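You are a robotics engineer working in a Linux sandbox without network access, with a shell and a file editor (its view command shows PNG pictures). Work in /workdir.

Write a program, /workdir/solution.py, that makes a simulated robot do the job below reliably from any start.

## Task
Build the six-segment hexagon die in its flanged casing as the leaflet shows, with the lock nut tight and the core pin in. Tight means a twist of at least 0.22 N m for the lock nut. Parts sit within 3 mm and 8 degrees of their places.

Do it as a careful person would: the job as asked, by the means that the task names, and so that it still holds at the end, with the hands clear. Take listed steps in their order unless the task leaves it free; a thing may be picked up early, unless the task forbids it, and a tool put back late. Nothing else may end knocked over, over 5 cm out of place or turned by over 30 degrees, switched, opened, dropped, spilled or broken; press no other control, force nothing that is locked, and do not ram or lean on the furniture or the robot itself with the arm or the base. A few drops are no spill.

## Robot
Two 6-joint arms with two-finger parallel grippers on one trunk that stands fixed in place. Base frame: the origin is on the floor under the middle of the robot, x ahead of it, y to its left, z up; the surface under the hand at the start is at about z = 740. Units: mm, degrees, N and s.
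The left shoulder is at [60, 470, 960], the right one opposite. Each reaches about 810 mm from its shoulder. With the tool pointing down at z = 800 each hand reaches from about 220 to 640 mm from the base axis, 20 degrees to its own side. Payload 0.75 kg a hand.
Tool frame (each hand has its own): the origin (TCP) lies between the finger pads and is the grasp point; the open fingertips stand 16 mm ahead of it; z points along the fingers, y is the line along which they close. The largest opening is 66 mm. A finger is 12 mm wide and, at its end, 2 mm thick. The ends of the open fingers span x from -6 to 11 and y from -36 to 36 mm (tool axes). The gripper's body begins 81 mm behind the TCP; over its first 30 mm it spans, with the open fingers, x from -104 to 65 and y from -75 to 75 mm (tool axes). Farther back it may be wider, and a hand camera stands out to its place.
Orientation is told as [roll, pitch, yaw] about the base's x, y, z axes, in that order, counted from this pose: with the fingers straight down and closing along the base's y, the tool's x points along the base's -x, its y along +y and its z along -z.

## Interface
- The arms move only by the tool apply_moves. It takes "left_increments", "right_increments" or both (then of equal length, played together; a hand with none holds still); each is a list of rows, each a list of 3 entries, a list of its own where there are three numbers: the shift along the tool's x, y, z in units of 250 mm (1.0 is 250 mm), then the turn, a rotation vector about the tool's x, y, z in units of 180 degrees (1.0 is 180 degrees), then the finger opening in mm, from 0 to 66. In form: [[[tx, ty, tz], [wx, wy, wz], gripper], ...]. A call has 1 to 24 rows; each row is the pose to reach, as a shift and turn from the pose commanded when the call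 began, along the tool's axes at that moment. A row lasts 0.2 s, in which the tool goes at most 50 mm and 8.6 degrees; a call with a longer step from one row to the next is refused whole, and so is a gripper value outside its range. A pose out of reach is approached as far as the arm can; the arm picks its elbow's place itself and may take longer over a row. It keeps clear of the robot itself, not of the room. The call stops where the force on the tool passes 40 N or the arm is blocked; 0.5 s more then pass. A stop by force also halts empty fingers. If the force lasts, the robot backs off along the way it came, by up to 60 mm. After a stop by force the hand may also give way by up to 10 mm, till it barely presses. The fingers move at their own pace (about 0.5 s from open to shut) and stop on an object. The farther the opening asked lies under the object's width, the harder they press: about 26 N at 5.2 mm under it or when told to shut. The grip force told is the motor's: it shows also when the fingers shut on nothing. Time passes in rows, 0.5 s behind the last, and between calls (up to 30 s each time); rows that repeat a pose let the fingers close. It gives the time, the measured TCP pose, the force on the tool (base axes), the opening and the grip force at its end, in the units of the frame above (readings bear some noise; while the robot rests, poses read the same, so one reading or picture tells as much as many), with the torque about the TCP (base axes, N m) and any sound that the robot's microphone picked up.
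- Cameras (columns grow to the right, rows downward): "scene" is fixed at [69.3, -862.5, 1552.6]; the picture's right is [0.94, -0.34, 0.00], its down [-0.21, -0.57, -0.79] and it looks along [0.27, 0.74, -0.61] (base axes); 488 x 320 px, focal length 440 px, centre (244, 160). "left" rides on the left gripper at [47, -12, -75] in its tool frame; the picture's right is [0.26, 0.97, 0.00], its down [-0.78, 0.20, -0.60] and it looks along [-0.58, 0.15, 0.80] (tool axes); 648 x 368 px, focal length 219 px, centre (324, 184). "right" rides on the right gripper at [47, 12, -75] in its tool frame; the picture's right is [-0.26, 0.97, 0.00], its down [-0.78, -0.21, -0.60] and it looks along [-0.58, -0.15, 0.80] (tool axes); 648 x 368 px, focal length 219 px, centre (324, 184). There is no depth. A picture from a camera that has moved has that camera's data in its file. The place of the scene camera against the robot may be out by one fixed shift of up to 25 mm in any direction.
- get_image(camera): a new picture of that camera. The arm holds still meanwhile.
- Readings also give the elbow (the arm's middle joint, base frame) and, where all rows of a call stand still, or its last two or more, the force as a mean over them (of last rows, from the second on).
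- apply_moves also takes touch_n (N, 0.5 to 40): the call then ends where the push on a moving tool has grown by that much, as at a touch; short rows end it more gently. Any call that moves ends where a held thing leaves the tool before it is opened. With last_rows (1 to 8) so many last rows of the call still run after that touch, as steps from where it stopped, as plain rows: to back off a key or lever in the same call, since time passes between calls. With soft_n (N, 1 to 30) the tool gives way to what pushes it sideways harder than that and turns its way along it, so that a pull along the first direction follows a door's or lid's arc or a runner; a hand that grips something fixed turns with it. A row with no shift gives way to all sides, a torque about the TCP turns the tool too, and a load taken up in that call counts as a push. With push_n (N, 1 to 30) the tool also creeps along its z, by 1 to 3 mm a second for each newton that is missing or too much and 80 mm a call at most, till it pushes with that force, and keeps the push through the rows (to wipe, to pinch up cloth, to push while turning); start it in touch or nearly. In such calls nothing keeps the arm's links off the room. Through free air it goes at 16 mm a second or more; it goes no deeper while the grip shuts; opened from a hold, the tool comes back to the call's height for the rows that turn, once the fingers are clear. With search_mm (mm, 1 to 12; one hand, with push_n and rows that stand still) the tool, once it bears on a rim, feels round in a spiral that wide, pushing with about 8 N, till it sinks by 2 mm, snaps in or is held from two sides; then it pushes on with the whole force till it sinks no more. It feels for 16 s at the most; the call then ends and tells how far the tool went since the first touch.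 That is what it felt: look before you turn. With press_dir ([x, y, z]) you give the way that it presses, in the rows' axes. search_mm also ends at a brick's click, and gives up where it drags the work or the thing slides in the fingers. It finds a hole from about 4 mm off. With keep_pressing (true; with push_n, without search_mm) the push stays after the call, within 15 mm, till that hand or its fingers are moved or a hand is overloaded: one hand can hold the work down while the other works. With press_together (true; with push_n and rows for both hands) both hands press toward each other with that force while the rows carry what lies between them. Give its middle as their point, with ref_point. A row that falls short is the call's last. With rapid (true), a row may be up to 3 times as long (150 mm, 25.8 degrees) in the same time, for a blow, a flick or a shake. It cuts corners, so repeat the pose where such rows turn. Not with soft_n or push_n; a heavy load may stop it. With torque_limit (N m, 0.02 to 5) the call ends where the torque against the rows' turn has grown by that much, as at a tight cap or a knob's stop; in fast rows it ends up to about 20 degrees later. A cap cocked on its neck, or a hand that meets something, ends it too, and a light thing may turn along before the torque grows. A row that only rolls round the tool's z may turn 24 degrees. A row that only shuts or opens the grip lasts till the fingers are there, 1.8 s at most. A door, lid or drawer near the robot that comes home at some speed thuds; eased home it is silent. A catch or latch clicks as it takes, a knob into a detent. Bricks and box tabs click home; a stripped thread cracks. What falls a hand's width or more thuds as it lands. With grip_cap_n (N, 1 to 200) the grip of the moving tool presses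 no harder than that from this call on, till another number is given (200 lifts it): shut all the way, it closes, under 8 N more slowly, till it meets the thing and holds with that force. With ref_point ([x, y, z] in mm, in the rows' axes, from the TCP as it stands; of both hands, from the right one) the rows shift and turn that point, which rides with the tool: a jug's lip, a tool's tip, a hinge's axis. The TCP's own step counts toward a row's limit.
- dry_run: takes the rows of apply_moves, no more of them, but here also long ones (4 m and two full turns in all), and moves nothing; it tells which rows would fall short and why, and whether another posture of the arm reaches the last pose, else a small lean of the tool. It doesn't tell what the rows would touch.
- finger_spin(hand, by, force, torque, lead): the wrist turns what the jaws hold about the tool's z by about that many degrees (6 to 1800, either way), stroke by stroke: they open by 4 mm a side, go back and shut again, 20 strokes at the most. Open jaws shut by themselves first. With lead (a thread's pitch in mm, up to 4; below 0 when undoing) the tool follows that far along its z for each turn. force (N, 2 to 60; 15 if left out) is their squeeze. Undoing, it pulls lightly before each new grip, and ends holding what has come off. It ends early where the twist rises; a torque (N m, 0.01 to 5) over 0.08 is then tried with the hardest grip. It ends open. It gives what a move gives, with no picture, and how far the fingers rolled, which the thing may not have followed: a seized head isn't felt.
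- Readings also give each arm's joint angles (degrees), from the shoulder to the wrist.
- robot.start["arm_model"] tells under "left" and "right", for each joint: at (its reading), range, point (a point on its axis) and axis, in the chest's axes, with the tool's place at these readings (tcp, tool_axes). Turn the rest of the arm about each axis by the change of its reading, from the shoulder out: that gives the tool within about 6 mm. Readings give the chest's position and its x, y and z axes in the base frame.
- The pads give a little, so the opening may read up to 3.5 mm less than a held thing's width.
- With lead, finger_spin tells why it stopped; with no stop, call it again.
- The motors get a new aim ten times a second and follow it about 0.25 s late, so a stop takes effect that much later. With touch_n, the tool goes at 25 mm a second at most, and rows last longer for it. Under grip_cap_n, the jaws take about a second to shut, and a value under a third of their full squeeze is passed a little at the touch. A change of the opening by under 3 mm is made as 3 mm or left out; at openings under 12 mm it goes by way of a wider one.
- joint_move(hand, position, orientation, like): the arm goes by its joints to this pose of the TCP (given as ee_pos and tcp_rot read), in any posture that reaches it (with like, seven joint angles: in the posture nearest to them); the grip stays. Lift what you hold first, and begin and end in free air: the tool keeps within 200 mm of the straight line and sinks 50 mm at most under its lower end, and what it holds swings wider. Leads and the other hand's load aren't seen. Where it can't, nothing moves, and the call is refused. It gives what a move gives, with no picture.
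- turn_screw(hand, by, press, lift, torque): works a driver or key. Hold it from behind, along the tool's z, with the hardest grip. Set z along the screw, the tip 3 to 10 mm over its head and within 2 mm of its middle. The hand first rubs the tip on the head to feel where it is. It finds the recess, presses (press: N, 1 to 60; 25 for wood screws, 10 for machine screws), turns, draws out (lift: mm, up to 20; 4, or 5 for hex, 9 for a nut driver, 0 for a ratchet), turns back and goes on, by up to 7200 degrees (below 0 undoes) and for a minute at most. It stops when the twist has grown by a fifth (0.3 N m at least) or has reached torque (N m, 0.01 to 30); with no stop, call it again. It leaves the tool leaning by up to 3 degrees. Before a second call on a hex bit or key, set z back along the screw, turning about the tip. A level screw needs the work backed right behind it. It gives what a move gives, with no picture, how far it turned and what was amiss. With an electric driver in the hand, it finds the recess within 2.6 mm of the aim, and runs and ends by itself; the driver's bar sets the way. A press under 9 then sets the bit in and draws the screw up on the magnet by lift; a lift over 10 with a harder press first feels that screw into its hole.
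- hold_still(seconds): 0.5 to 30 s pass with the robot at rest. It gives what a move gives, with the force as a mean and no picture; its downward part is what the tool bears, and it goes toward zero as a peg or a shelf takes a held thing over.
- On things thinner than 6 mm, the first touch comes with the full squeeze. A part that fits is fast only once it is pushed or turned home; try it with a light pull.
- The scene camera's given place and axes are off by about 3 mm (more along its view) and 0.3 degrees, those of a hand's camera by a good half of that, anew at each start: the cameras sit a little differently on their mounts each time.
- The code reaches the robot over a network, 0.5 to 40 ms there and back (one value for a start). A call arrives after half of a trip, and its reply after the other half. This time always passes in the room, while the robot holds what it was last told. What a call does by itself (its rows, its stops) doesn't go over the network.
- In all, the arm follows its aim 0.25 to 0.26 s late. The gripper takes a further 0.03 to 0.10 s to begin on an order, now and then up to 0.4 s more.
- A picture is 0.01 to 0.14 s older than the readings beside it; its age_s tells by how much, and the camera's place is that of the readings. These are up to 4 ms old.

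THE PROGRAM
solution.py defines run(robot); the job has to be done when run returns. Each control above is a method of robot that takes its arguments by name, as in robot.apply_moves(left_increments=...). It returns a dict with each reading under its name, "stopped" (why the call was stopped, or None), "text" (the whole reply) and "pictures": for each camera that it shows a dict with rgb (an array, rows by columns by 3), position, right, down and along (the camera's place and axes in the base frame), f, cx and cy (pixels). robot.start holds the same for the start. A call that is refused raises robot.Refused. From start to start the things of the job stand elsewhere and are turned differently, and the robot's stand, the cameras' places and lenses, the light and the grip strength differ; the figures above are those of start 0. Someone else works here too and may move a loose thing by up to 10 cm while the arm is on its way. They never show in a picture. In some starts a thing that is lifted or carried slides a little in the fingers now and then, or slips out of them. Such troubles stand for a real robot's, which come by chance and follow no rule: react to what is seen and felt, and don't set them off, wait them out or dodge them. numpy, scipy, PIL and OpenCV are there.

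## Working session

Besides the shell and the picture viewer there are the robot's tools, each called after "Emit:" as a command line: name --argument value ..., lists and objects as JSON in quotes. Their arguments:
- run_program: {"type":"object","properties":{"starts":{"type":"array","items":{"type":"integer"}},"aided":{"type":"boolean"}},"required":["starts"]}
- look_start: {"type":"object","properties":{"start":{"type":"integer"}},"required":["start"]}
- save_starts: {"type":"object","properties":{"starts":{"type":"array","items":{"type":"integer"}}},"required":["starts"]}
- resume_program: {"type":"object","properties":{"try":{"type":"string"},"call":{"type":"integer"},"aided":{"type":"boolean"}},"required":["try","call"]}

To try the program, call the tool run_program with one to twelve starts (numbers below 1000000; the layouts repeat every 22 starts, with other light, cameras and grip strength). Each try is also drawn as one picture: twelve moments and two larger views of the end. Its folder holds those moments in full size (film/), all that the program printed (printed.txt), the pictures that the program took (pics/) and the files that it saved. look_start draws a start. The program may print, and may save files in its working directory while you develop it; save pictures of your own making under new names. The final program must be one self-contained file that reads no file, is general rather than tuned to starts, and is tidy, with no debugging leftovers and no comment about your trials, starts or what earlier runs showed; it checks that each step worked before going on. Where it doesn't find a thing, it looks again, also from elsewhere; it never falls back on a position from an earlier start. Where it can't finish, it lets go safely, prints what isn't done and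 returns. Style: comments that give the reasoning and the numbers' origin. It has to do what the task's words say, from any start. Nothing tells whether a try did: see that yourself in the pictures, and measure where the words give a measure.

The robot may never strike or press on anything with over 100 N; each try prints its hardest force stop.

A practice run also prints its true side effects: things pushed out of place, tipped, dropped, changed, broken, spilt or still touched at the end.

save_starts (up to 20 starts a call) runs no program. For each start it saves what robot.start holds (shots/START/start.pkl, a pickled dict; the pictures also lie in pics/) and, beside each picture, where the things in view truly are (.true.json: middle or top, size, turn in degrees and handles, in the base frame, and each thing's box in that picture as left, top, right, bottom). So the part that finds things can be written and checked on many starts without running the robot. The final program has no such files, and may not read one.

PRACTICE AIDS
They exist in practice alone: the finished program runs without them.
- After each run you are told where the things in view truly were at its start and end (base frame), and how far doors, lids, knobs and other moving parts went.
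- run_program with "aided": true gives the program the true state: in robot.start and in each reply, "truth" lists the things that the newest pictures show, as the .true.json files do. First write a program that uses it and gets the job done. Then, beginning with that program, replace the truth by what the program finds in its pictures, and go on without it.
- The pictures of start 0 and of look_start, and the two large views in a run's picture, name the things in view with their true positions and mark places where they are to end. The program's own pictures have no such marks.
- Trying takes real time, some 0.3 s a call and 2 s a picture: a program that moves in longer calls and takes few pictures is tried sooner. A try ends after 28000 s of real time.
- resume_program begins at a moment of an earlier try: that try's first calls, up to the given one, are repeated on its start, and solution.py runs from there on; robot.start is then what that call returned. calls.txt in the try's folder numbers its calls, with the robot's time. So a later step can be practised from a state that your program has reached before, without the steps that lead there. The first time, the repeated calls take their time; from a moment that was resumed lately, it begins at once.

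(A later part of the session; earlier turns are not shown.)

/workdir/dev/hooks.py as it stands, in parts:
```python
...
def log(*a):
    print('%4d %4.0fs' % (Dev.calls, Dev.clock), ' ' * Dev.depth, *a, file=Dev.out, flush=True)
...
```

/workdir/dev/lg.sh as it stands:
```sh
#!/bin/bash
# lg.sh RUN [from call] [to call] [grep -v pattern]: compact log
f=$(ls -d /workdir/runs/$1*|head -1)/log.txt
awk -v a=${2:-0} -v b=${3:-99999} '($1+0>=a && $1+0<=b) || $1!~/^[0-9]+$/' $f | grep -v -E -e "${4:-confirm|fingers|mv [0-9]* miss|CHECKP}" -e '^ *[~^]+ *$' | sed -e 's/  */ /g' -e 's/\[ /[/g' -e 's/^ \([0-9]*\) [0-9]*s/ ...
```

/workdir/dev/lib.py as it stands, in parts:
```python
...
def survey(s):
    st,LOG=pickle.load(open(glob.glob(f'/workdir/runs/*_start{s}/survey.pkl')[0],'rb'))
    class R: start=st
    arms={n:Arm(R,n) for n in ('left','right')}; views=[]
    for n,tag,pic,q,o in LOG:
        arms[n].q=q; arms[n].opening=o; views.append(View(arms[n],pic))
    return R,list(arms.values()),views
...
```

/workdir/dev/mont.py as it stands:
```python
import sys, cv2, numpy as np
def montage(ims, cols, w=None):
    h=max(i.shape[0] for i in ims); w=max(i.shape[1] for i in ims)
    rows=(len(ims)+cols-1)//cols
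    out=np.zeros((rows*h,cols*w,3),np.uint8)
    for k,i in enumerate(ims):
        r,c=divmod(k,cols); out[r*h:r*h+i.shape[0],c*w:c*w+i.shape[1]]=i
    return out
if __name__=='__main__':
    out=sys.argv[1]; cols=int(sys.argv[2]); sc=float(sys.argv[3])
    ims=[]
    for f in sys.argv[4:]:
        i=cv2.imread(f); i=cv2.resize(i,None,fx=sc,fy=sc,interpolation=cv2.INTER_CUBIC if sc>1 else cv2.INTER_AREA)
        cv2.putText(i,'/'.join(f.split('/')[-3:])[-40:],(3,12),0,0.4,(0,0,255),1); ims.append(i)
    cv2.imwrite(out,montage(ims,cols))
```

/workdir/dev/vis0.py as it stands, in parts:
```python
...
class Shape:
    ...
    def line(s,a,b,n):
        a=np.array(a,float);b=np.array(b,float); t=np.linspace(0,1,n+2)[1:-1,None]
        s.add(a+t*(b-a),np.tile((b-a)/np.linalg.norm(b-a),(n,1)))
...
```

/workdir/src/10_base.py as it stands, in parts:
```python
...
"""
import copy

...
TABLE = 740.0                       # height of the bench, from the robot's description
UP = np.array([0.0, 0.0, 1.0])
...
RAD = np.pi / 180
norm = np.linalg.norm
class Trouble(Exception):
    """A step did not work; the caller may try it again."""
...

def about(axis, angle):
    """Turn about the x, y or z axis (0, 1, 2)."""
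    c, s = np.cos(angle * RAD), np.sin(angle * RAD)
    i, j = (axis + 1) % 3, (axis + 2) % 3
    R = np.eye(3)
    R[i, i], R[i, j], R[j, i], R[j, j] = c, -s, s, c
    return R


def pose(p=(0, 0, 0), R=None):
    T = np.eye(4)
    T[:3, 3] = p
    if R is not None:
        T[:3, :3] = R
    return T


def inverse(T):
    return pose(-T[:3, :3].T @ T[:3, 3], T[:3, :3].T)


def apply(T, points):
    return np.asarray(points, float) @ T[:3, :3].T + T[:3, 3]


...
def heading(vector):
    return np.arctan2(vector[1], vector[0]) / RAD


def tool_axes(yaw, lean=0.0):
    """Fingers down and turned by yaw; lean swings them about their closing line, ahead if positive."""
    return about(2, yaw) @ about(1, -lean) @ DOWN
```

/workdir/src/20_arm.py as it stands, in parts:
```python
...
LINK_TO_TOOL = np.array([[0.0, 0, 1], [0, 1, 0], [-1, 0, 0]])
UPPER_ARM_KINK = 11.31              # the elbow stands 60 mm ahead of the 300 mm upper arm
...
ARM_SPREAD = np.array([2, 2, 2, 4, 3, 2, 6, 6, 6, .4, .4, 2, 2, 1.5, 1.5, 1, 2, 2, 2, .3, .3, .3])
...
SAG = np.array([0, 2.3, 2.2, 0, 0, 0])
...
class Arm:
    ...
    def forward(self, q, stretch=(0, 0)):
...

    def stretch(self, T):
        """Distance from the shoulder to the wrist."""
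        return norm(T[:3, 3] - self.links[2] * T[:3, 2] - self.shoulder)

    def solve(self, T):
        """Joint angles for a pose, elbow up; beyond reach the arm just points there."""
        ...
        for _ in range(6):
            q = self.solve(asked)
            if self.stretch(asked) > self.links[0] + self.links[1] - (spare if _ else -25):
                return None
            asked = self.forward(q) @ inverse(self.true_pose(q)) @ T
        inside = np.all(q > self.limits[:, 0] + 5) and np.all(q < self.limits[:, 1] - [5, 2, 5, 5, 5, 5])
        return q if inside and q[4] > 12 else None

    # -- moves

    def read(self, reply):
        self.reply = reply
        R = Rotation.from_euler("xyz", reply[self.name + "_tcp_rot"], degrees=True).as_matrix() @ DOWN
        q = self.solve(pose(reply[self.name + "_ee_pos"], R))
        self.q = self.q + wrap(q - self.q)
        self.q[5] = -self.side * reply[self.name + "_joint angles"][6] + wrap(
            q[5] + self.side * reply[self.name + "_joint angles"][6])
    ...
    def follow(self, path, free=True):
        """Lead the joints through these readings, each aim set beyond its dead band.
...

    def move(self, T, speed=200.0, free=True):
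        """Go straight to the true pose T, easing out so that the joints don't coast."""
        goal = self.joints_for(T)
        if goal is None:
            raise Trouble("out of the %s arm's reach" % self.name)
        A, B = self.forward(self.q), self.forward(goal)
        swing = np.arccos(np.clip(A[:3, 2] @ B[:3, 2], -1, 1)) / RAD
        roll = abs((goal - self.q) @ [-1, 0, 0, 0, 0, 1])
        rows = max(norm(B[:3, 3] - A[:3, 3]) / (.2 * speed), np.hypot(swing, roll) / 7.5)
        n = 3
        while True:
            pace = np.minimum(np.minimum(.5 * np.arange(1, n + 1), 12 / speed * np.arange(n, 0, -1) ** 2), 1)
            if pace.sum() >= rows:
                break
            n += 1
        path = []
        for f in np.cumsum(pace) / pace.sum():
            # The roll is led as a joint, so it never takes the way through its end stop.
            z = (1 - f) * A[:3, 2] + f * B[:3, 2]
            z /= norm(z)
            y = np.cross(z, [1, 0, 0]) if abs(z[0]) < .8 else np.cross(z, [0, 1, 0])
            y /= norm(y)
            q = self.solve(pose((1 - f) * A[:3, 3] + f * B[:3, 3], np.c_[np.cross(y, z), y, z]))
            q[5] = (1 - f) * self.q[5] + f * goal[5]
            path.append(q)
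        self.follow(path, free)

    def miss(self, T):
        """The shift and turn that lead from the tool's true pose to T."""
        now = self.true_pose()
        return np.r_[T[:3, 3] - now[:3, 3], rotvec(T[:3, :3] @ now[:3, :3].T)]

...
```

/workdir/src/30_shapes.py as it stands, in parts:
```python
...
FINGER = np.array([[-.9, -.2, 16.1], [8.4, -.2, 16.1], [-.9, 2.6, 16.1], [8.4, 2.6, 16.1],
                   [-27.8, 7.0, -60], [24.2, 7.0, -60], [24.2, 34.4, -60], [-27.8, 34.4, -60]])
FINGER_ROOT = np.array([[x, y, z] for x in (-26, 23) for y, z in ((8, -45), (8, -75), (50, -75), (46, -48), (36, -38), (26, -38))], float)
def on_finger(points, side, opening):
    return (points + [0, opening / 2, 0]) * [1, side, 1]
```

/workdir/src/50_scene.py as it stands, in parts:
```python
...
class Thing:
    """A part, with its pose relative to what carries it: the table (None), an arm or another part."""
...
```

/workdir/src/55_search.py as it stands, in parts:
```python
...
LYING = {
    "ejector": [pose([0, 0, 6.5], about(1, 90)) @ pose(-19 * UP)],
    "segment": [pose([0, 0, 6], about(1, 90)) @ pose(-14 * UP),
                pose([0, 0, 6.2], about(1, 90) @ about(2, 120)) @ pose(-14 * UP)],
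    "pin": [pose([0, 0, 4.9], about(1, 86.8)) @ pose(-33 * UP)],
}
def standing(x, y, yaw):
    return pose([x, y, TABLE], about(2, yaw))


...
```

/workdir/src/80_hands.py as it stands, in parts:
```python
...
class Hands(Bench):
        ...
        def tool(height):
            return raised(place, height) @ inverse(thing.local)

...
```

```bash
cd /workdir && ls runs/014_start11 | grep -v '^v' | tr '\n' ' '; wc -l runs/014_start11/log.txt; tail -12 runs/014_start11/log.txt | cut -c1-200; ls -l --time-style=full-iso runs/014_start11/*.pkl | awk '{print $7,$9}' | sort | awk 'NR%12==1' | tail -30; ps aux | grep -c python
```

```text
cp102.pkl cp129.pkl cp155.pkl cp180.pkl cp205.pkl cp232.pkl cp256.pkl cp283.pkl cp306.pkl cp335.pkl cp61.pkl log.txt pics printed.txt solution.py 540 runs/014_start11/log.txt
 335  564s    TROUBLE no way to take hold of the ring
 335  564s   TROUBLE no way to take hold of the ring
 335  564s  CHECKPOINT 335 slack 0.27 0.73 0.34 0.14 0.16 0.20 0.27 0.81 0.37 0.12 0.19 0.17
 335  564s  > build ring
 335  564s   > carry ring@[ 267.2 -155.7  748.0] 
 335  564s    TROUBLE no way to take hold of the ring
 335  564s   TROUBLE no way to take hold of the ring
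 335  564s  CHECKPOINT 335 slack 0.27 0.73 0.34 0.14 0.16 0.20 0.27 0.81 0.37 0.12 0.19 0.17
 335  564s  > build ring
 335  564s   > carry ring@[ 267.2 -155.7  748.0] 
 335  564s    TROUBLE no way to take hold of the ring
 335  564s   TROUBLE no way to take hold of the ring
10:57:10.357536856 runs/014_start11/cp61.pkl
10:59:17.884674970 runs/014_start11/v029.pkl
11:00:38.250780235 runs/014_start11/v039.pkl
11:02:06.719262070 runs/014_start11/v049.pkl
11:03:14.105365868 runs/014_start11/cp283.pkl
2
```

```bash
cd /workdir && W=200 dev/lg.sh 014_start21 111 141 'confirm|CHECKP'
```

```text
111 adj v27 tool [0.6 -0.5 -0.9 0.1 0.1 -0.1] rin 0.87 d0.1 seg 0.79 d0.6
111 > build segment
111 > pick right segment@[265.0 28.2 754.0] grip(lean 0 w 12)
118 fingers 28 -> 27.5 0.2
119 adj v28 tool [-0.5 -0.4 0.3 0.2 -0.0 -0.0] rin 0.79 d0.0 seg 0.78 d0.5
120 mv 19 miss [-0.8 0.2 -1.6 -0.2 0.1 0.1] F [-0.7 -3.0 -0.2]
121 adj v29 tool [-0.5 -0.7 -0.3 0.1 -0.1 -0.1] rin 0.74 d0.0 seg 0.74 d0.6
122 mv 8 miss [-0.4 0.1 2.3 0.2 -0.2 0.1] F [-0.7 -0.9 -0.8]
123 mv 2 miss [-0.1 -0.6 2.1 -0.0 -0.2 0.2] F [-0.2 1.8 -0.8]
124 mv 12 c miss [-0.7 -0.9 -1.2 -0.1 0.1 0.0] F [-0.7 -1.6 0.0]
125 mv 2 miss [-0.5 -0.5 -1.2 0.0 0.0 0.0] F [-1.4 -4.3 -0.1]
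126 fingers 0 -> 10.7 33.1
127 mv 24 miss [-1.0 -1.0 4.0 0.0 0.1 0.2] F [-0.4 2.6 -1.3]
127 > insert right [6.5 11.2 22.0] y60 50 34.00 50.80
131 adj v30 tool [-0.1 -0.2 0.4 0.1 -0.1 0.0] nut 0.55 d0.0 eje 0.76 d0.3 cas 0.75 d0.2 seg* 0.70 d1.0
131 held [-10.2 -0.6 29.8 -13.6 -15.1 89.3] open 10.7
131 truth eje z767 t0[-0.9 0.0 0.5] seg z815 t1[5.6 3.8 -3.8]
132 mv 5 miss [0.2 0.8 0.4 -0.1 0.1 -0.2] F [-0.3 1.1 -1.0]
133 adj v31 tool [-0.9 0.2 -0.1 -0.1 -0.1 -0.1] nut 0.49 d0.0 eje 0.60 d0.4 cas 0.73 d0.4 seg* 0.73 d0.4
133 held [-10.0 -0.8 30.0 -13.1 -15.0 89.3] open 10.7
133 truth eje z767 t0[-0.7 0.0 0.5] seg z813 t18[3.5 2.9 -5.4]
134 mv 17 c miss [-0.3 -0.5 -0.0 -0.1 0.2 0.1] F [0.7 -0.6 -0.2]
135 mv 8 c miss [-0.4 -0.1 0.9 -0.0 0.1 0.1] F [1.8 1.8 -2.1]
135 > sink right [313.2 -184.6 810.1] y-147 2
136 mv 8 c miss [0.7 1.0 0.9 0.1 -0.2 -0.1] F [-0.6 0.0 -1.6]
136 < sink True [0.7 1.0 0.9 0.1 -0.2 -0.1]
136 > sink right [313.2 -184.6 806.6] y-147 2
137 mv 3 c miss [0.2 -0.3 -1.5 -0.1 0.0 -0.1] F [-1.5 -1.1 0.0]
137 < sink True [0.2 -0.3 -1.5 -0.1 0.0 -0.1]
137 > let_go right [6.5 11.2 22.0] y60 5
138 fingers 17 -> 17.7 0.1
139 mv 22 c miss [-0.3 0.2 0.5 0.1 0.1 0.1] F [0.8 0.3 -0.9]
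140 fingers 45 -> 44.7 0.1
141 adj v32 tool [-0.6 0.4 0.2 0.0 -0.1 -0.1] nut 0.63 d0.1 eje 0.68 d1.4 cas 0.81 d0.4 seg 0.53 d0.6
141 truth eje z767 t3[-0.4 0.4 -0.2] seg z778 t51[-2.0 1.0 -2.2]
141 > build segment
141 > carry segment@[533.0 84.9 754.0] 
141 > pick left segment@[533.0 84.9 754.0] grip(lean 15 w 12)
 File "solution.py", line 1641, in run
 (EXTRA or Job.run)(job)
 File "solution.py", line 1521, in run
 self.build(self.to_do()[0])
 File "solution.py", line 1628, in build
 checkpoint(self); return _build(self, kind)
 File "solution.py", line 1563, in g
 try: r = f(self, *a, **k)
 File "solution.py", line 1486, in build
 self.screw(arm, seat)
 File "solution.py", line 1657, in screw
 raise SystemError('end')
SystemError: end
```

```bash
cd /workdir && ls -l --time-style=full-iso runs/014_start11/cp3*.pkl runs/014_start11/printed.txt runs/014_start18/cp2[57]*.pkl | awk '{print $7,$9}'; grep -c 'CHECKPOINT 335' runs/014_start11/log.txt; tail -3 runs/014_start11/printed.txt; grep -E '!!|> (build|carry|seek|pick)' runs/014_start11/log.txt | sed -e 's/  */ /g' | cut -c1-140 | awk '!s[$0]++'; ps aux | grep python | head; cat runs/014_start11/pics/*.json >/dev/null; uptime; free -m
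```

```text
11:03:50.015434153 runs/014_start11/cp306.pkl
13:01:00.954517939 runs/014_start11/cp335.pkl
13:05:02.999095086 runs/014_start11/printed.txt
11:02:14.140436708 runs/014_start18/cp250.pkl
11:11:36.031928954 runs/014_start18/cp274.pkl
30
Trying again: no way to take hold of the ring
Trying again: no way to take hold of the ring
calls 335 real 7979
 61 94s > build ejector
 61 94s > pick left ejector@[290.4 38.3 759.0] grip(lean 0 w 13)
 102 193s > build segment
 102 193s > pick left segment@[299.3 -5.8 754.0] grip(lean 0 w 12)
 129 233s > build segment
 129 233s > pick left segment@[523.5 179.5 754.0] grip(lean 0 w 12)
 155 270s > build segment
 155 270s > pick left segment@[346.8 252.0 754.0] grip(lean 0 w 12)
 180 309s > build segment
 180 309s > carry segment@[331.9 -55.3 754.0] 
 180 309s > pick right segment@[331.9 -55.3 754.0] grip(lean 0 w 12)
 205 350s > build segment
 205 350s > pick left segment@[300.4 -21.1 754.0] grip(lean 0 w 12)
 232 394s > build segment
 232 394s > carry segment@[380.2 -84.0 754.0] 
 232 394s > pick right segment@[380.2 -84.0 754.0] grip(lean 0 w 18)
 256 432s > build segment
 256 432s > pick left segment@[322.1 -8.6 754.0] grip(lean 0 w 12)
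 283 475s > build segment
 283 475s > carry segment@[577.6 -98.9 754.0] 
 283 475s > pick right segment@[577.6 -98.9 754.0] grip(lean 25 w 12)
 306 516s > build segment
 306 516s > pick left segment@[323.9 -5.6 754.0] grip(lean 0 w 12)
 335 564s > build ring
 335 564s > carry ring@[ 267.2 -155.7 748.0] 
agent     3697  0.0  0.0   4320  2676 ?        S    13:06   0:00 grep python
 13:06:02 up  4:16,  0 users,  load average: 0.40, 0.83, 0.94
               total        used        free      shared  buff/cache   available
Mem:            3984         340        3487          13         379        3644
Swap:              0           0           0
```

```bash
cd /workdir && python3 dev/ov.py 014_start21 3 200,60,440,260 29 30 30p 31 31p 32p
```

```text
(no output)
```

View /workdir/v/a.png

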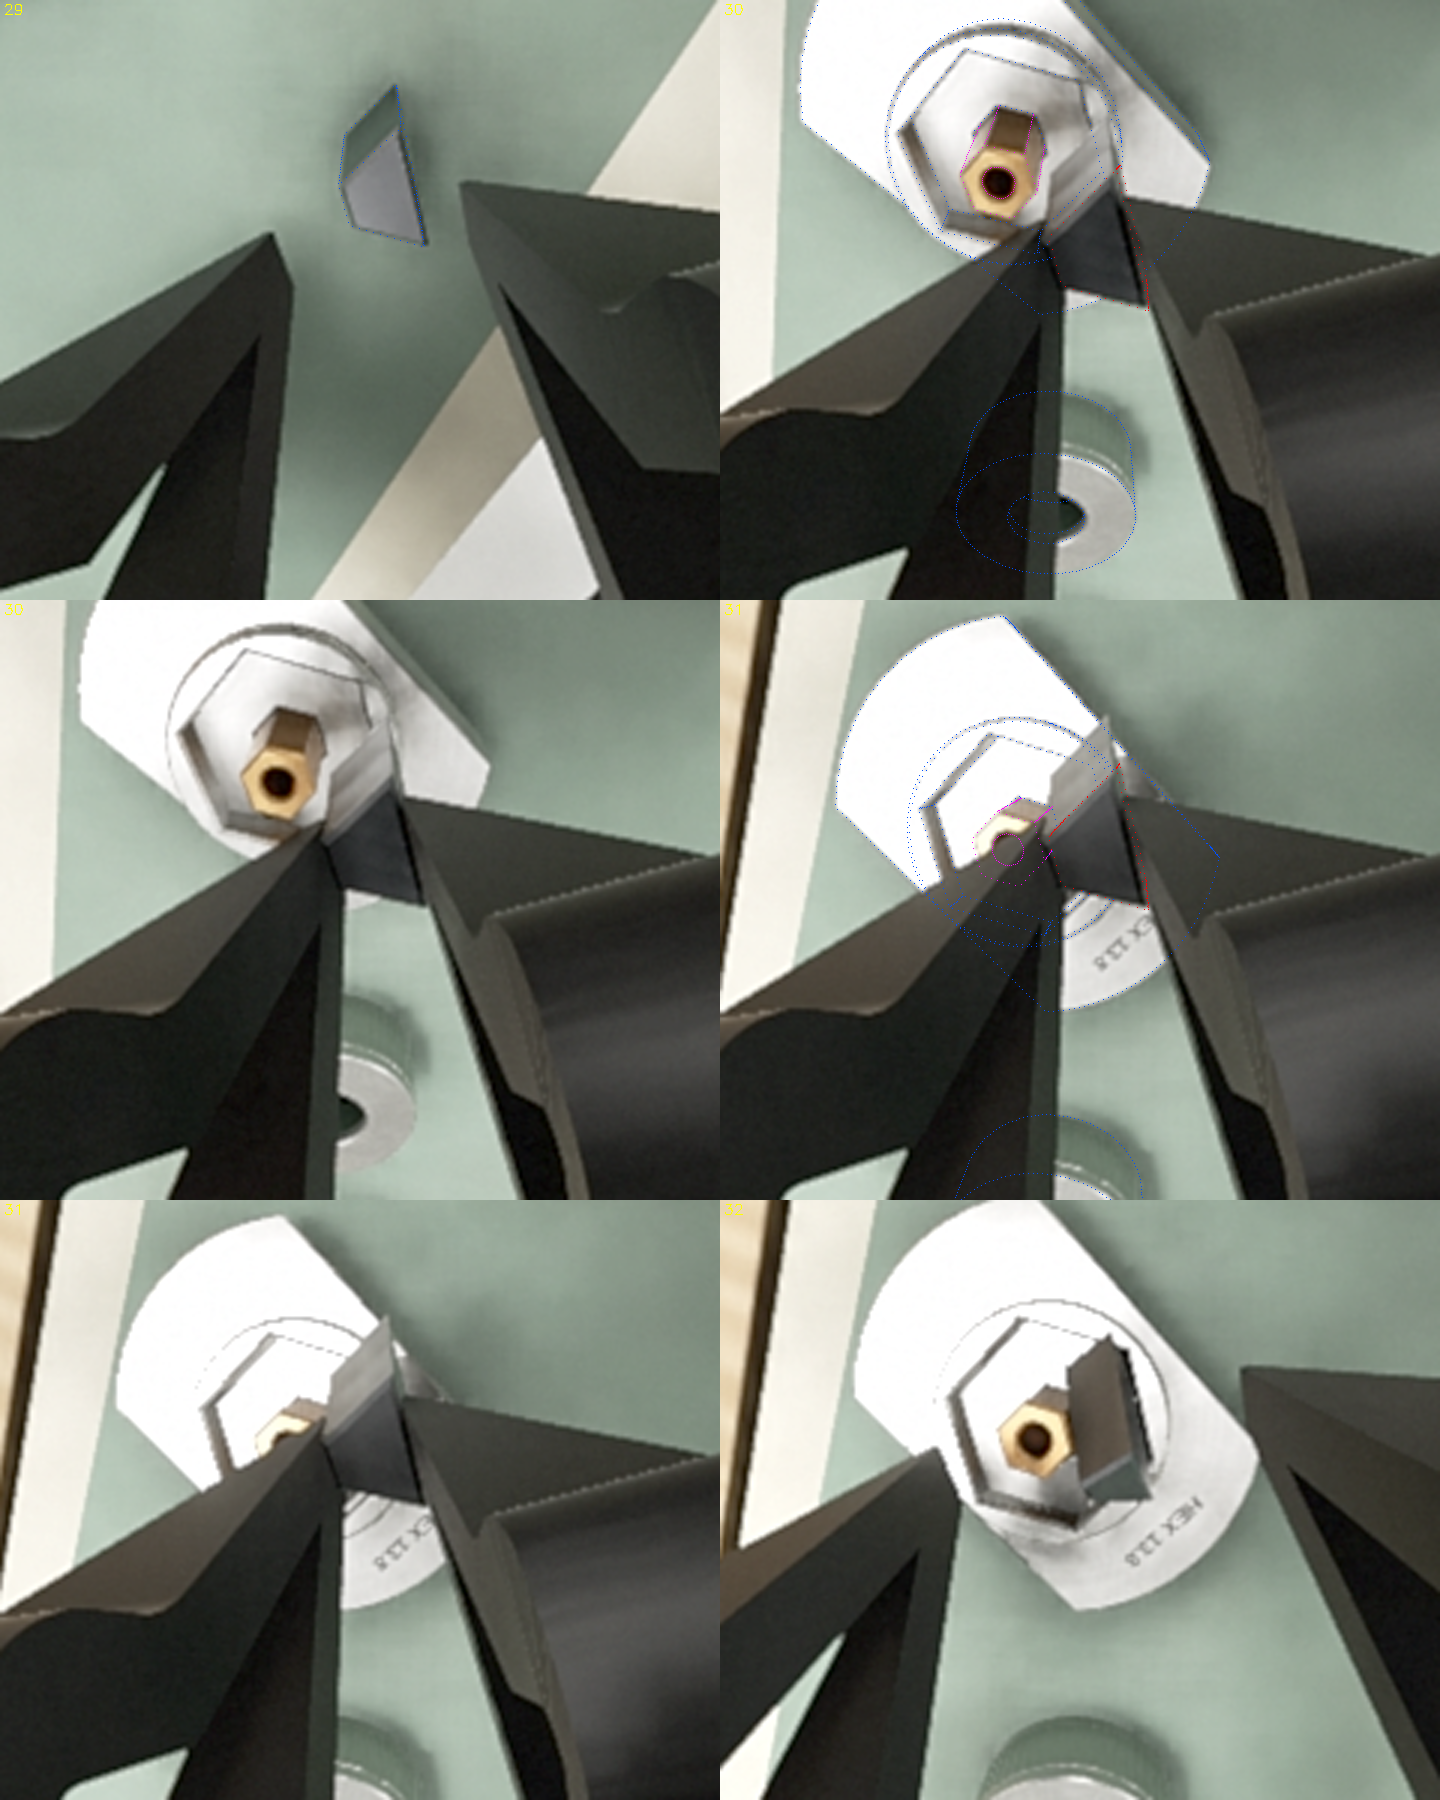

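```bash
cd /workdir
for r in 011_start0 012_start0 012_start4 014_start0 014_start11 014_start18 014_start21; do echo "== $r"; grep -E ' held |> pick|left the tool' runs/$r/log.txt | sed -e 's/  */ /g' -e 's/\[ /[/g' | awk '/pick/{printf "\n%s %s%s l%s:", $1, substr($6,1,3), $NF, $(NF-2)} /held \[/{gsub(/[\[\]]/,""); printf " (%s %s r%d,%d)", $4,$6,$7,$8} /left the tool/{printf " LOST"}'; echo; done | cut -c1-150
```

```text
== 011_start0

68 cas50) l0: (-0.2 29.0 r0,0)
90 eje13) l20: (9.9 30.3 r14,14)
113 eje13) l0: (0.2 31.9 r-1,0) (1.2 31.7 r0,0)
142 seg12) l0:
159 seg12) l0: (0.3 28.8 r-2,1) (0.1 29.4 r-1,1)
184 seg12) l0: (-1.3 31.0 r1,-1) (-1.5 32.1 r1,0)
212 seg12) l0: (-0.9 25.5 r0,0) (-0.8 25.6 r0,0)
240 seg12) l0: (-0.4 26.8 r0,0) (-0.5 26.9 r0,0)
264 seg12) l0: (-0.1 26.3 r-1,0) (-0.1 26.9 r0,0)
290 seg12) l30: (11.6 19.1 r24,24)
== 012_start0

63 cas50) l0: (0.6 28.7 r0,0)
84 eje13) l20: (11.9 29.8 r26,7)
108 eje13) l0: (-0.2 32.9 r0,0) (-0.3 32.8 r0,0)
134 seg12) l0: (-1.3 24.1 r0,0) (-1.2 24.3 r0,0)
158 seg12) l0: (0.3 24.4 r1,0) (0.1 25.1 r1,0)
187 seg12) l0:
207 seg12) l0: (0.3 25.1 r0,0) (0.3 24.9 r0,0)
234 seg12) l0: LOST LOST LOST
== 012_start4

62 eje13) l0: (1.2 32.8 r0,0) (0.9 32.9 r0,0)
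90 seg12) l0: (0.1 27.0 r0,0) (0.0 27.3 r0,0)
116 seg18) l20: (8.8 22.1 r25,7)
140 seg12) l0: (-0.5 27.8 r0,0) (-0.6 28.0 r0,0)
167 seg18) l25: (9.6 20.2 r-32,8)
190 seg12) l0: (-0.6 25.7 r0,0) (-0.6 25.7 r0,0)
214 seg18) l10: (3.6 25.1 r2,13)
237 seg12) l0: LOST LOST LOST
== 014_start0

62 eje13) l20: (10.3 28.0 r25,7)
88 eje13) l0: (0.1 33.6 r0,0) (2.4 33.6 r-3,2)
114 seg12) l0: (-1.1 29.2 r0,0) (-0.8 28.9 r0,0)
138 seg12) l0: LOST LOST LOST
161 seg12) l0: LOST LOST LOST
== 014_start11

61 eje13) l0: (-0.4 31.4 r-1,0) (-0.5 31.3 r-1,0) (-0.4 31.3 r-1,0) (-0.3 31.3 r0,0)
102 seg12) l0: (-2.5 30.7 r0,0) (-2.4 30.6 r0,0)
129 seg12) l0: (-0.8 27.4 r-3,1) (-1.3 28.3 r-3,1)
155 seg12) l0: (-0.7 26.1 r0,0) (-0.6 26.9 r2,1)
180 seg12) l0: (1.0 24.5 r0,0)
205 seg12) l0: (0.8 26.8 r0,0) (0.7 26.8 r0,0)
232 seg18) l0: (-0.2 27.0 r0,2)
256 seg12) l0: (0.9 26.1 r0,0) (1.0 25.8 r0,0)
283 seg12) l25: (10.5 22.6 r21,21)
306 seg12) l0: (0.2 26.1 r0,0) (0.4 26.2 r0,0)
== 014_start18

74 eje13) l15: (7.7 29.2 r11,12)
94 eje13) l0: (0.8 30.2 r0,0) (2.2 29.6 r1,0)
119 seg12) l0: (1.1 25.3 r1,0) (1.2 25.6 r0,1)
144 seg12) l0: (-1.3 30.3 r-2,1) (-1.9 31.6 r-2,2)
172 seg12) l0: (-0.6 26.7 r0,0) (-0.3 26.3 r1,1)
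198 seg12) l0: (-1.4 28.2 r-1,1) (-1.3 28.3 r-1,1)
222 seg12) l0: (-0.4 25.1 r0,0) (-0.4 25.0 r0,-1)
250 seg12) l0: (0.9 27.8 r0,0) (0.8 27.6 r0,0)
== 014_start21

63 eje13) l0: (-0.6 32.8 r0,0) (-0.4 32.5 r0,0)
88 seg18) l0: (-0.7 24.3 r0,0)
111 seg12) l0: (-10.2 29.8 r-13,-15) (-10.0 30.0 r-13,-15)
141 seg12) l15: (8.3 24.3 r10,12)
165 seg12) l0: (1.3 25.8 r0,0) (1.3 25.8 r0,0)
195 seg12) l0: (-0.2 25.3 r0,0)
218 seg12) l0: (-0.8 22.0 r0,0) (-0.9 22.9 r0,0)
247 seg12) l0: (-0.4 27.3 r-2,2)
271 seg12) l0: (1.3 26.0 r0,0) (1.2 26.3 r0,0)
299 seg12) l0: (0.8 25.8 r0,0)
323 seg12) l0: (-1.1 26.4 r0,0) (-1.0 26.5 r0,0)
349 seg12) l0: (0.5 26.5 r-2,2)
374 seg12) l0: (0.3 24.3 r0,0) (0.4 23.5 r-1,0)
401 rin49) l0: (-0.1 10.0 r1,-1) (0.1 10.1 r0,0)
427 nut58) l0: (-2.5 17.6 r0,-1) (-2.5 17.7 r0,-1) (-2.2 17.3 r0,0)
```

```bash
cd /workdir && python3 - <<'E'
import re,glob
for r in '011_start0 012_start0 012_start4 014_start0 014_start11 014_start18 014_start21'.split():
    L=[re.sub(r'\s+',' ',l).replace('[ ','[') for l in open(f'runs/{r}/log.txt')]
    print('==',r); out=''
    for i,l in enumerate(L):
        if '> pick' in l: print(out) if out else 0; out=''; up='lean 0 w 12' in l and 'segment' in l; n=l.split()[0]; seen=0; tz=[]
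        if 'adj' in l and 'tool [' in l and 'n' in dir(): tz=(tz+[l.split('tool [')[1].split()[2]])[-2:]
        if 'fingers 0 ->' in l and up:
            m=[x for x in L[i-3:i] if 'miss [' in x][-1]; mz=m.split('miss [')[1].split()[2]
            out=f'{n} toolz {tz} missz {mz} grip {l.split()[-1]} lift {L[i+1].split("miss [")[1].split()[2] if "miss" in L[i+1] else ""}'
        if ' held [' in l and up and not seen:
            seen=1; z=l.split('held [')[1].split()[2]; t=re.findall(r'seg z(\d+) t\d+\[([^\]]*)\]',L[i+1]); t=max(t) if t else ''
            out+=f' held {z} truth {t}'
        if 'left the tool' in l and '!!' in l: out+=' LOST'
    print(out)
E
```

```text
== 011_start0
159 toolz ['-0.9', '-1.0'] missz -0.2 grip 26.4 lift 3.5 held 28.8 truth 
184 toolz ['-0.0', '0.3'] missz 0.2 grip 25.7 lift 4.9 held 31.0 truth 
212 toolz ['-0.2', '-0.4'] missz 0.9 grip 26.2 lift 7.1 held 25.5 truth 
240 toolz ['-0.4', '-0.5'] missz 0.9 grip 25.7 lift 2.1 held 26.8 truth 
264 toolz ['-0.3', '-0.3'] missz 0.4 grip 25.7 lift 1.4 held 26.3 truth 

== 012_start0
134 toolz ['-0.6', '-0.4'] missz 1.2 grip 25.9 lift 4.2 held 24.1 truth ('814', '0.1 -0.4 0.6')
158 toolz ['0.4', '0.2'] missz 0.7 grip 26.2 lift 5.6 held 24.4 truth ('814', '-0.2 -0.2 2.2')
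207 toolz ['0.3', '-0.2'] missz 1.1 grip 25.7 lift 4.1 held 25.1 truth ('814', '-0.1 0.8 0.2')
234 toolz ['-0.5', '-0.5'] missz -0.3 grip 26.4 lift 1.1
== 012_start4
90 toolz ['0.6', '0.1'] missz -0.0 grip 26.1 lift 2.8 held 27.0 truth ('815', '-0.9 -0.2 0.0')
140 toolz ['-0.2', '-0.4'] missz -1.1 grip 24.4 lift 4.0 held 27.8 truth ('815', '-0.5 0.4 -0.1')
190 toolz ['-0.4', '-0.9'] missz 0.1 grip 25.4 lift 2.2 held 25.7 truth ('813', '-0.9 0.2 1.3')
237 toolz ['-0.1', '0.1'] missz -5.0 grip 25.2 lift 2.0
== 014_start0
114 toolz ['-0.1', '0.4'] missz -0.8 grip 26.2 lift 3.3 held 29.2 truth ('814', '0.7 0.2 -0.8')
138 toolz ['-1.1', '-1.4'] missz 0.4 grip 26.0 lift 4.4 LOST
161 toolz ['-1.0', '-0.8'] missz -0.5 grip 25.9 lift 4.0 LOST
== 014_start11
102 toolz ['-0.3', '0.0'] missz -0.8 grip 30.1 lift 4.6 held 30.7 truth ('814', '1.6 -1.5 -2.4')
129 toolz ['-0.4', '-1.0'] missz -0.5 grip 29.9 lift 5.7 held 27.4 truth ('814', '0.4 0.3 -2.2')
155 toolz ['-0.3', '-0.1'] missz -0.4 grip 30.1 lift -1.0 held 26.1 truth ('816', '0.4 -0.7 -0.8')
180 toolz ['0.3', '0.4'] missz 1.7 grip 30.1 lift 4.5 held 24.5 truth ('776', '1.0 -0.2 -0.8')
205 toolz ['-0.5', '-0.4'] missz 0.1 grip 29.7 lift 2.0 held 26.8 truth ('815', '-0.0 -0.8 0.3')
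256 toolz ['-0.0', '-0.6'] missz 0.2 grip 30.1 lift 2.4 held 26.1 truth ('816', '-0.1 -1.0 0.0')
306 toolz ['-0.2', '-0.4'] missz 0.5 grip 29.9 lift 3.1 held 26.1 truth ('816', '0.6 -0.7 0.3')
== 014_start18
119 toolz ['-0.3', '-0.7'] missz -0.2 grip 29.0 lift 0.5 held 25.3 truth ('814', '-0.6 0.6 0.5')
144 toolz ['1.2', '0.0'] missz -0.3 grip 29.1 lift 2.0 held 30.3 truth ('814', '2.0 1.2 -4.3')
172 toolz ['0.0', '0.1'] missz 0.0 grip 29.1 lift 1.4 held 26.7 truth ('814', '-0.5 -0.7 -1.3')
198 toolz ['0.3', '0.5'] missz 0.4 grip 28.7 lift 3.2 held 28.2 truth ('814', '-0.6 -1.8 -2.8')
222 toolz ['1.1', '1.1'] missz 2.1 grip 28.9 lift 4.2 held 25.1 truth ('815', '0.4 0.2 -2.1')
250 toolz ['-1.0', '-0.3'] missz -0.9 grip 28.5 lift 3.6 held 27.8 truth ('815', '0.4 0.3 -1.8')
== 014_start21
111 toolz ['0.3', '-0.3'] missz -1.2 grip 33.1 lift 4.0 held 29.8 truth ('815', '5.6 3.8 -3.8')
165 toolz ['-0.2', '0.4'] missz -0.6 grip 33.2 lift 5.6 held 25.8 truth ('815', '-0.5 0.5 0.7')
195 toolz ['0.4', '0.3'] missz 0.6 grip 32.6 lift 1.3 held 25.3 truth ('768', '-1.6 3.5 1.5')
218 toolz ['0.3', '0.1'] missz 2.2 grip 32.9 lift 2.7 held 22.0 truth ('814', '-0.1 -0.3 2.1')
247 toolz ['-0.1', '-1.5'] missz -0.2 grip 32.7 lift -0.4 held 27.3 truth ('769', '-1.4 1.7 -2.9')
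271 toolz ['-0.7', '-0.0'] missz -0.9 grip 33.5 lift 3.9 held 26.0 truth ('814', '0.3 0.8 0.5')
299 toolz ['0.5', '0.2'] missz -0.4 grip 33.0 lift 0.4 held 25.8 truth ('771', '-1.5 3.3 0.8')
323 toolz ['0.1', '0.1'] missz -1.0 grip 33.1 lift 5.7 held 26.4 truth ('815', '0.3 0.3 0.4')
349 toolz ['0.5', '-1.0'] missz 0.4 grip 33.1 lift 0.8 held 26.5 truth ('770', '-2.0 2.1 -1.5')
374 toolz ['-0.4', '-0.6'] missz 0.0 grip 32.4 lift 4.4 held 24.3 truth ('814', '0.6 -0.0 0.4')
```

```bash
cd /workdir && cp -r src src_bak1 && python3 - <<'E'
def sub(f,a,b):
    s=open(f).read(); assert s.count(a)==1,(f,a,s.count(a)); open(f,'w').write(s.replace(a,b))
def between(f,a,b,new):
    s=open(f).read(); i=s.index(a); j=s.index(b,i) if b else len(s); open(f,'w').write(s[:i]+new+s[j:])
f='src/10_base.py'
between(f,'def about(','def pose(','''def about(axis, angle):
    """Turn about the x, y or z axis (0, 1, 2), for one angle or many."""
    c, s = np.cos(angle * RAD), np.sin(angle * RAD)
    i, j = (axis + 1) % 3, (axis + 2) % 3
    R = np.zeros(np.shape(angle) + (3, 3))
    R[..., axis, axis], R[..., i, i], R[..., i, j], R[..., j, i], R[..., j, j] = 1, c, -s, s, c
    return R


''')
sub(f,"return np.arctan2(vector[1], vector[0]) / RAD","return np.arctan2(vector[..., 1], vector[..., 0]) / RAD")
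f='src/20_arm.py'
between(f,'    def stretch(self, T):','    # -- moves','''    def solve(self, T, stretch=(0, 0)):
        """Joint angles for a pose or many, elbow up; beyond reach the arm just points there."""
        upper, fore, hand = self.links + np.r_[stretch, 0]
        w = T[..., :3, 3] - hand * T[..., :3, 2] - self.shoulder
        bend = np.arccos(np.clip(((w * w).sum(-1) - upper ** 2 - fore ** 2) / (2 * upper * fore), -1, 1))
        a = np.arctan2(norm(w[..., :2], axis=-1), w[..., 2]) - np.arctan2(fore * np.sin(bend), upper + fore * np.cos(bend))
        R = about(1, 90 - (a + bend) / RAD) @ about(2, -heading(w)) @ T[..., :3, :3] @ LINK_TO_TOOL.T
        wrist = (np.arctan2(R[..., 1, 0], -R[..., 2, 0]), np.arccos(np.clip(R[..., 0, 0], -1, 1)),
                 np.arctan2(R[..., 0, 1], R[..., 0, 2]))
        return np.stack([heading(w) * RAD, a, bend, *wrist], -1) / RAD + [0, -UPPER_ARM_KINK, UPPER_ARM_KINK, 0, 0, 0]

    def levers(self, q):
        """How far the tool stands out from the joints that bear it, in metres."""
        upper, fore, hand = np.sin(np.array([q[..., 1] + UPPER_ARM_KINK, q[..., 1] + q[..., 2], q[..., [1, 2, 4]].sum(-1)]) * RAD)
        a, b, c = upper * self.links[0], fore * self.links[1], hand * self.links[2]
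        return np.stack([0 * a, a + b + c, b + c, 0 * a, c, 0 * a], -1) / 1000

    def sag(self, q):
        return SAG * self.levers(q) + self.extra_sag

    def flaws(self, errors=None, wobble=None):
        """The errors, as the shoulder's step, joint offsets, droops, longer links and the hand's step."""
        e = self.errors if errors is None else errors
        tilt = about(0, e[9]) @ about(1, e[10])
        hand = e[16:22] + (self.wobble if wobble is None else wobble)
        return (pose(self.shoulder + e[6:9] - tilt @ self.shoulder, tilt), e[:6], np.array([0, e[13], e[14], 0, e[15], 0]),
                e[11:13], pose(hand[:3], about(0, hand[3]) @ about(1, hand[4]) @ about(2, hand[5])))

    def true_pose(self, q=None, errors=None, wobble=None):
        """Where the tool truly is at these joint readings."""
        q = self.q if q is None else q
        shoulder, offsets, droops, longer, hand = self.flaws(errors, wobble)
        return shoulder @ self.forward(q + offsets + droops * self.levers(q), longer) @ hand

    def readings(self, T):
        """The joint readings at which the tool truly is at T, and the strain: the distance from the
        shoulder to the wrist, which is infinite where the joints can't go."""
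        shoulder, offsets, droops, longer, hand = self.flaws()
        q = bent = self.solve(inverse(shoulder) @ T @ inverse(hand), longer)
        for _ in range(3):
            q = bent - offsets - droops * self.levers(q)
        bend = np.maximum(np.minimum(q, bent)[..., 2] - UPPER_ARM_KINK, 0) * RAD
        strain = np.hypot(self.links[0] + self.links[1] * np.cos(bend), self.links[1] * np.sin(bend))
        inside = (q > self.limits[:, 0] + 5) & (q < self.limits[:, 1] - [5, 2, 5, 5, 5, 5])
        return q, np.where(inside.all(-1) & (q[..., 4] > 12), strain, np.inf)

    def joints_for(self, T, spare=2.0):
        """Those readings, or None if T can't be reached with so much to spare."""
        q, strain = self.readings(T)
        return q if strain < self.links[0] + self.links[1] - spare else None

''')
between(f,'    def move(self, T,','    def miss(','''    def line(self, start, goal, speed=200.0):
        """Joint readings, one to a row, for a straight move that eases out so that the joints don't coast."""
        A, B = self.forward(start), self.forward(goal)
        swing = np.arccos(np.clip(A[:3, 2] @ B[:3, 2], -1, 1)) / RAD
        roll = abs((goal - start) @ [-1, 0, 0, 0, 0, 1])
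        rows = max(norm(B[:3, 3] - A[:3, 3]) / (.2 * speed), np.hypot(swing, roll) / 7.5)
        n = 3
        while True:
            pace = np.minimum(np.minimum(.5 * np.arange(1, n + 1), 12 / speed * np.arange(n, 0, -1) ** 2), 1)
            if pace.sum() >= rows:
                break
            n += 1
        path = []
        for f in np.cumsum(pace) / pace.sum():
            # The roll is led as a joint, so it never takes the way through its end stop.
            z = (1 - f) * A[:3, 2] + f * B[:3, 2]
            z /= norm(z)
            y = np.cross(z, [1, 0, 0]) if abs(z[0]) < .8 else np.cross(z, [0, 1, 0])
            y /= norm(y)
            q = self.solve(pose((1 - f) * A[:3, 3] + f * B[:3, 3], np.c_[np.cross(y, z), y, z]))
            q[5] = (1 - f) * start[5] + f * goal[5]
            path.append(q)
        return path

    def move(self, T, speed=200.0, free=True):
        """Go straight to the true pose T."""
        goal = self.joints_for(T)
        if goal is None:
            raise Trouble("out of the %s arm's reach" % self.name)
        self.follow(self.line(self.q, goal, speed), free)

''')
s=open(f).read().rstrip('\n')+'\n'; open(f,'w').write(s)
E
cat > src/60_grips.py <<'E'


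# ---------------------------------------------------------------------------- grips

def box(x, y, z):
    return np.array([[a, b, c] for a in x for b in y for c in z], float)


PAD = np.array([3.5, 0, 12])        # the point of the tool frame that the fingertips close on
# The gripper's body as the other hand's camera shows it: the fingers' rail, the camera, and a bracket.
BODY = [box((-22, 32), (-76, 76), (-81, -130)),
        np.array([[x, y, z] for x, z in ((30, -81), (47, -72), (66, -84), (66, -120), (30, -120)) for y in (-30, 30)], float),
        box((-105, -20), (-28, 28), (-100, -150))]
# For each part: the directions that the fingers may close along, the width there, the height of the
# hold for carrying and for building, and the most that the tool may lean in building. Ejector and
# segment are built in held so high that the fingers stay above what is in the casing already.
HOLDS = {
    "casing": (range(0, 180, 15), 50, 29, 29, 0),
    "ejector": (range(0, 180, 60), 13, 26, 31, 20),
    "segment": ([0], 12, 19, 25.3, 10),
    "ring": (range(0, 180, 15), 49, 9.5, 9.5, 10),
    "nut": (range(0, 180, 15), 58, 17, 17, 0),
    "pin": ([0], 12, 59.5, 59.5, 50),
}
WEIGHTS = {"casing": 9, "ejector": .4, "segment": .7, "ring": .7, "nut": 2.5, "pin": .3}     # N, from their volumes


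def lies(T):
    return abs(T[2, 2]) < .7


class Grip:
    """A way to hold a part: the tool's pose in the part's frame, and the width between the pads."""

    def __init__(self, point, closing, lean, width, cost=0.0, pad=PAD):
        R = tool_axes(closing + 90, lean)
        self.tool, self.width, self.lean = pose(point - R @ pad, R), width, lean
        self.opening, self.cost = min(width + 16, 66), cost + abs(lean) / 12


def grips(thing, to_build):
    """All grips on a part as it rests. A leaning tool reaches farther, and stands a lying part up."""
    directions, width, low, high, most = HOLDS[thing.kind]
    T, found = thing.pose(), []
    if lies(T):
        return lying_grips(thing) if thing.kind == "pin" or not to_build else []
    if thing.kind == "pin":
        directions = range(0, 180, 10)
    point = (high if to_build else low) * UP
    for lean in range(-most, most + 1, 5) if to_build else range(-60, 61, 5):
        for flip in (0, 180):
            # The nut must be on the axis that the wrist rolls about.
            found += [Grip(point, closing + flip, lean, width, pad=PAD * [thing.kind != "nut", 1, 1]) for closing in directions]
            if thing.kind == "segment" and not to_build:        # by one flank and the edge across from it
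                found += [Grip(point + [1.4, 2.65 * side, 0], 60 * side + flip, lean, 18.4, .5) for side in (1, -1)]
    return found


def lying_grips(thing):
    """Level pinches across a lying part near its top end, with the fingertips down at the table."""
    T, found = thing.pose(), []
    up = T[2, :3]
    across = np.cross(up, UP) / norm(np.cross(up, UP))
    spans = thing.shape.hull @ across
    for flip in (0, 180):
        for lean in np.r_[35:56:5, -55:-34:5]:
            grip = Grip((thing.shape.height - 9) * UP + across * (spans.max() + spans.min()) / 2,
                        heading(across) + flip, lean, np.ptp(spans), (lean < 0) - abs(lean) / 12 + abs(abs(lean) - 48) / 15)
            if (T @ grip.tool)[2, 2] < 0:
                grip.tool[:3, 3] += up * (TABLE + .8 - apply(T @ grip.tool, FINGER)[:, 2].min())
                found.append(grip)
    return found


def gripper(opening):
    """The gripper's convex pieces, as corners in the tool frame; the fingers come last."""
    return BODY + [on_finger(hull, side, opening) for hull in (FINGER_ROOT, FINGER) for side in (1, -1)]


@functools.lru_cache
def gripper_faces(opening):
    return [ConvexHull(piece).equations for piece in gripper(opening)]
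E
sed -i 's/^import copy$/import copy\nimport functools/' src/10_base.py
python3 - <<'E'
exec(open('/workdir/dev/lib.py').read())
R,arms,views=survey(0)
a=arms[0]; rng=np.random.default_rng(0); a.errors=rng.normal(size=22)*ARM_SPREAD; a.wobble=rng.normal(size=6)*.3
Ts=np.array([pose([400+rng.normal()*50,200+rng.normal()*50,800],tool_axes(rng.uniform(-180,180),rng.uniform(-30,30))) for _ in range(1000)])
t=time.time(); q,s=a.readings(np.tile(Ts,(100,1,1))); print(time.time()-t)
print(max(abs(a.true_pose(q[i])-Ts[i]).max() for i in range(1000) if s[i]<600), a.limits, a.links)
t=time.time(); [a.joints_for(T) for T in Ts]; print(time.time()-t)
for T in (LYING['segment']+LYING['ejector']+LYING['pin']):
    k='segment' if any(T is x for x in LYING['segment']) else 'ejector' if T is LYING['ejector'][0] else 'pin'
    th=Thing(k,standing(400,0,0)@T); print(k,apply(th.pose(),th.shape.hull)[:,2].min(),apply(th.pose(),th.shape.hull)[:,2].max())
    for g in grips(th,False)[::3]:
        W=th.pose()@g.tool; print('  ',g.lean,round(g.width,1),round(g.cost,2),apply(W,PAD),W[:3,2],W[:3,0],apply(W,np.concatenate(BODY))[:,2].min()-740)
E
```

```text
0.10689735412597656
1.2870458590441558e-05 [[-175.00  175.00]
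 [-104.00   70.00]
 [   2.00  178.00]
 [-175.00  175.00]
 [-105.00  126.00]
 [-175.00  175.00]] (np.float64(305.88594279567667), np.float64(300.01461631060573), np.float64(199.75132039613655))
0.13397789001464844
segment 740.05 751.95
   -55 21.2 1.47 [ 404.45    0.00  746.97] [-0.57 -0.00 -0.82] [ 0.82 -0.00 -0.57] 49.75911689950772
   -40 21.2 1.53 [ 404.45    0.00  747.19] [-0.77 -0.00 -0.64] [ 0.64 -0.00 -0.77] 21.01887980596939
   40 21.2 0.53 [ 404.45    0.00  746.81] [-0.77 -0.00 -0.64] [-0.64  0.00  0.77] -4.317585044078442
   55 21.2 0.47 [ 404.45    0.00  746.68] [-0.57 -0.00 -0.82] [-0.82  0.00  0.57] 36.19424531780794
segment 739.995130719885 758.354869280115
   -55 17.5 1.47 [ 404.45    1.72  746.97] [-0.57  0.00 -0.82] [ 0.82  0.00 -0.57] 49.75911689950772
   -40 17.5 1.53 [ 404.45    1.72  747.19] [-0.77  0.00 -0.64] [ 0.64  0.00 -0.77] 21.018879805969277
   40 17.5 0.53 [ 404.45    1.73  746.81] [-0.77 -0.00 -0.64] [-0.64  0.00  0.77] -4.317585044078442
   55 17.5 0.47 [ 404.45    1.72  746.68] [-0.57 -0.00 -0.82] [-0.82  0.00  0.57] 36.19424531780794
ejector 739.8 753.2
   -55 15.5 1.47 [ 409.40    0.00  746.97] [-0.57 -0.00 -0.82] [ 0.82 -0.00 -0.57] 49.75911689950772
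   -40 15.5 1.53 [ 409.40    0.00  747.19] [-0.77 -0.00 -0.64] [ 0.64 -0.00 -0.77] 21.01887980596939
   40 15.5 0.53 [ 409.40    0.00  746.81] [-0.77 -0.00 -0.64] [-0.64  0.00  0.77] -4.317585044078442
   55 15.5 0.47 [ 409.40    0.00  746.68] [-0.57 -0.00 -0.82] [-0.82  0.00  0.57] 36.19424531780794
pin 740.0257855147714 752.7327542498663
   -55 12.0 1.47 [ 423.96    0.00  746.87] [-0.53 -0.00 -0.85] [ 0.85 -0.00 -0.53] 55.33505254597094
   -40 12.0 1.53 [ 423.96    0.00  747.18] [-0.73 -0.00 -0.68] [ 0.68 -0.00 -0.73] 27.3345723639884
   40 12.0 0.53 [ 423.96    0.00  746.81] [-0.73 -0.00 -0.68] [-0.68  0.00  0.73] 4.39028488375186
   55 12.0 0.47 [ 423.96    0.00  746.60] [-0.53 -0.00 -0.85] [-0.85  0.00  0.53] 44.61644334457071
```

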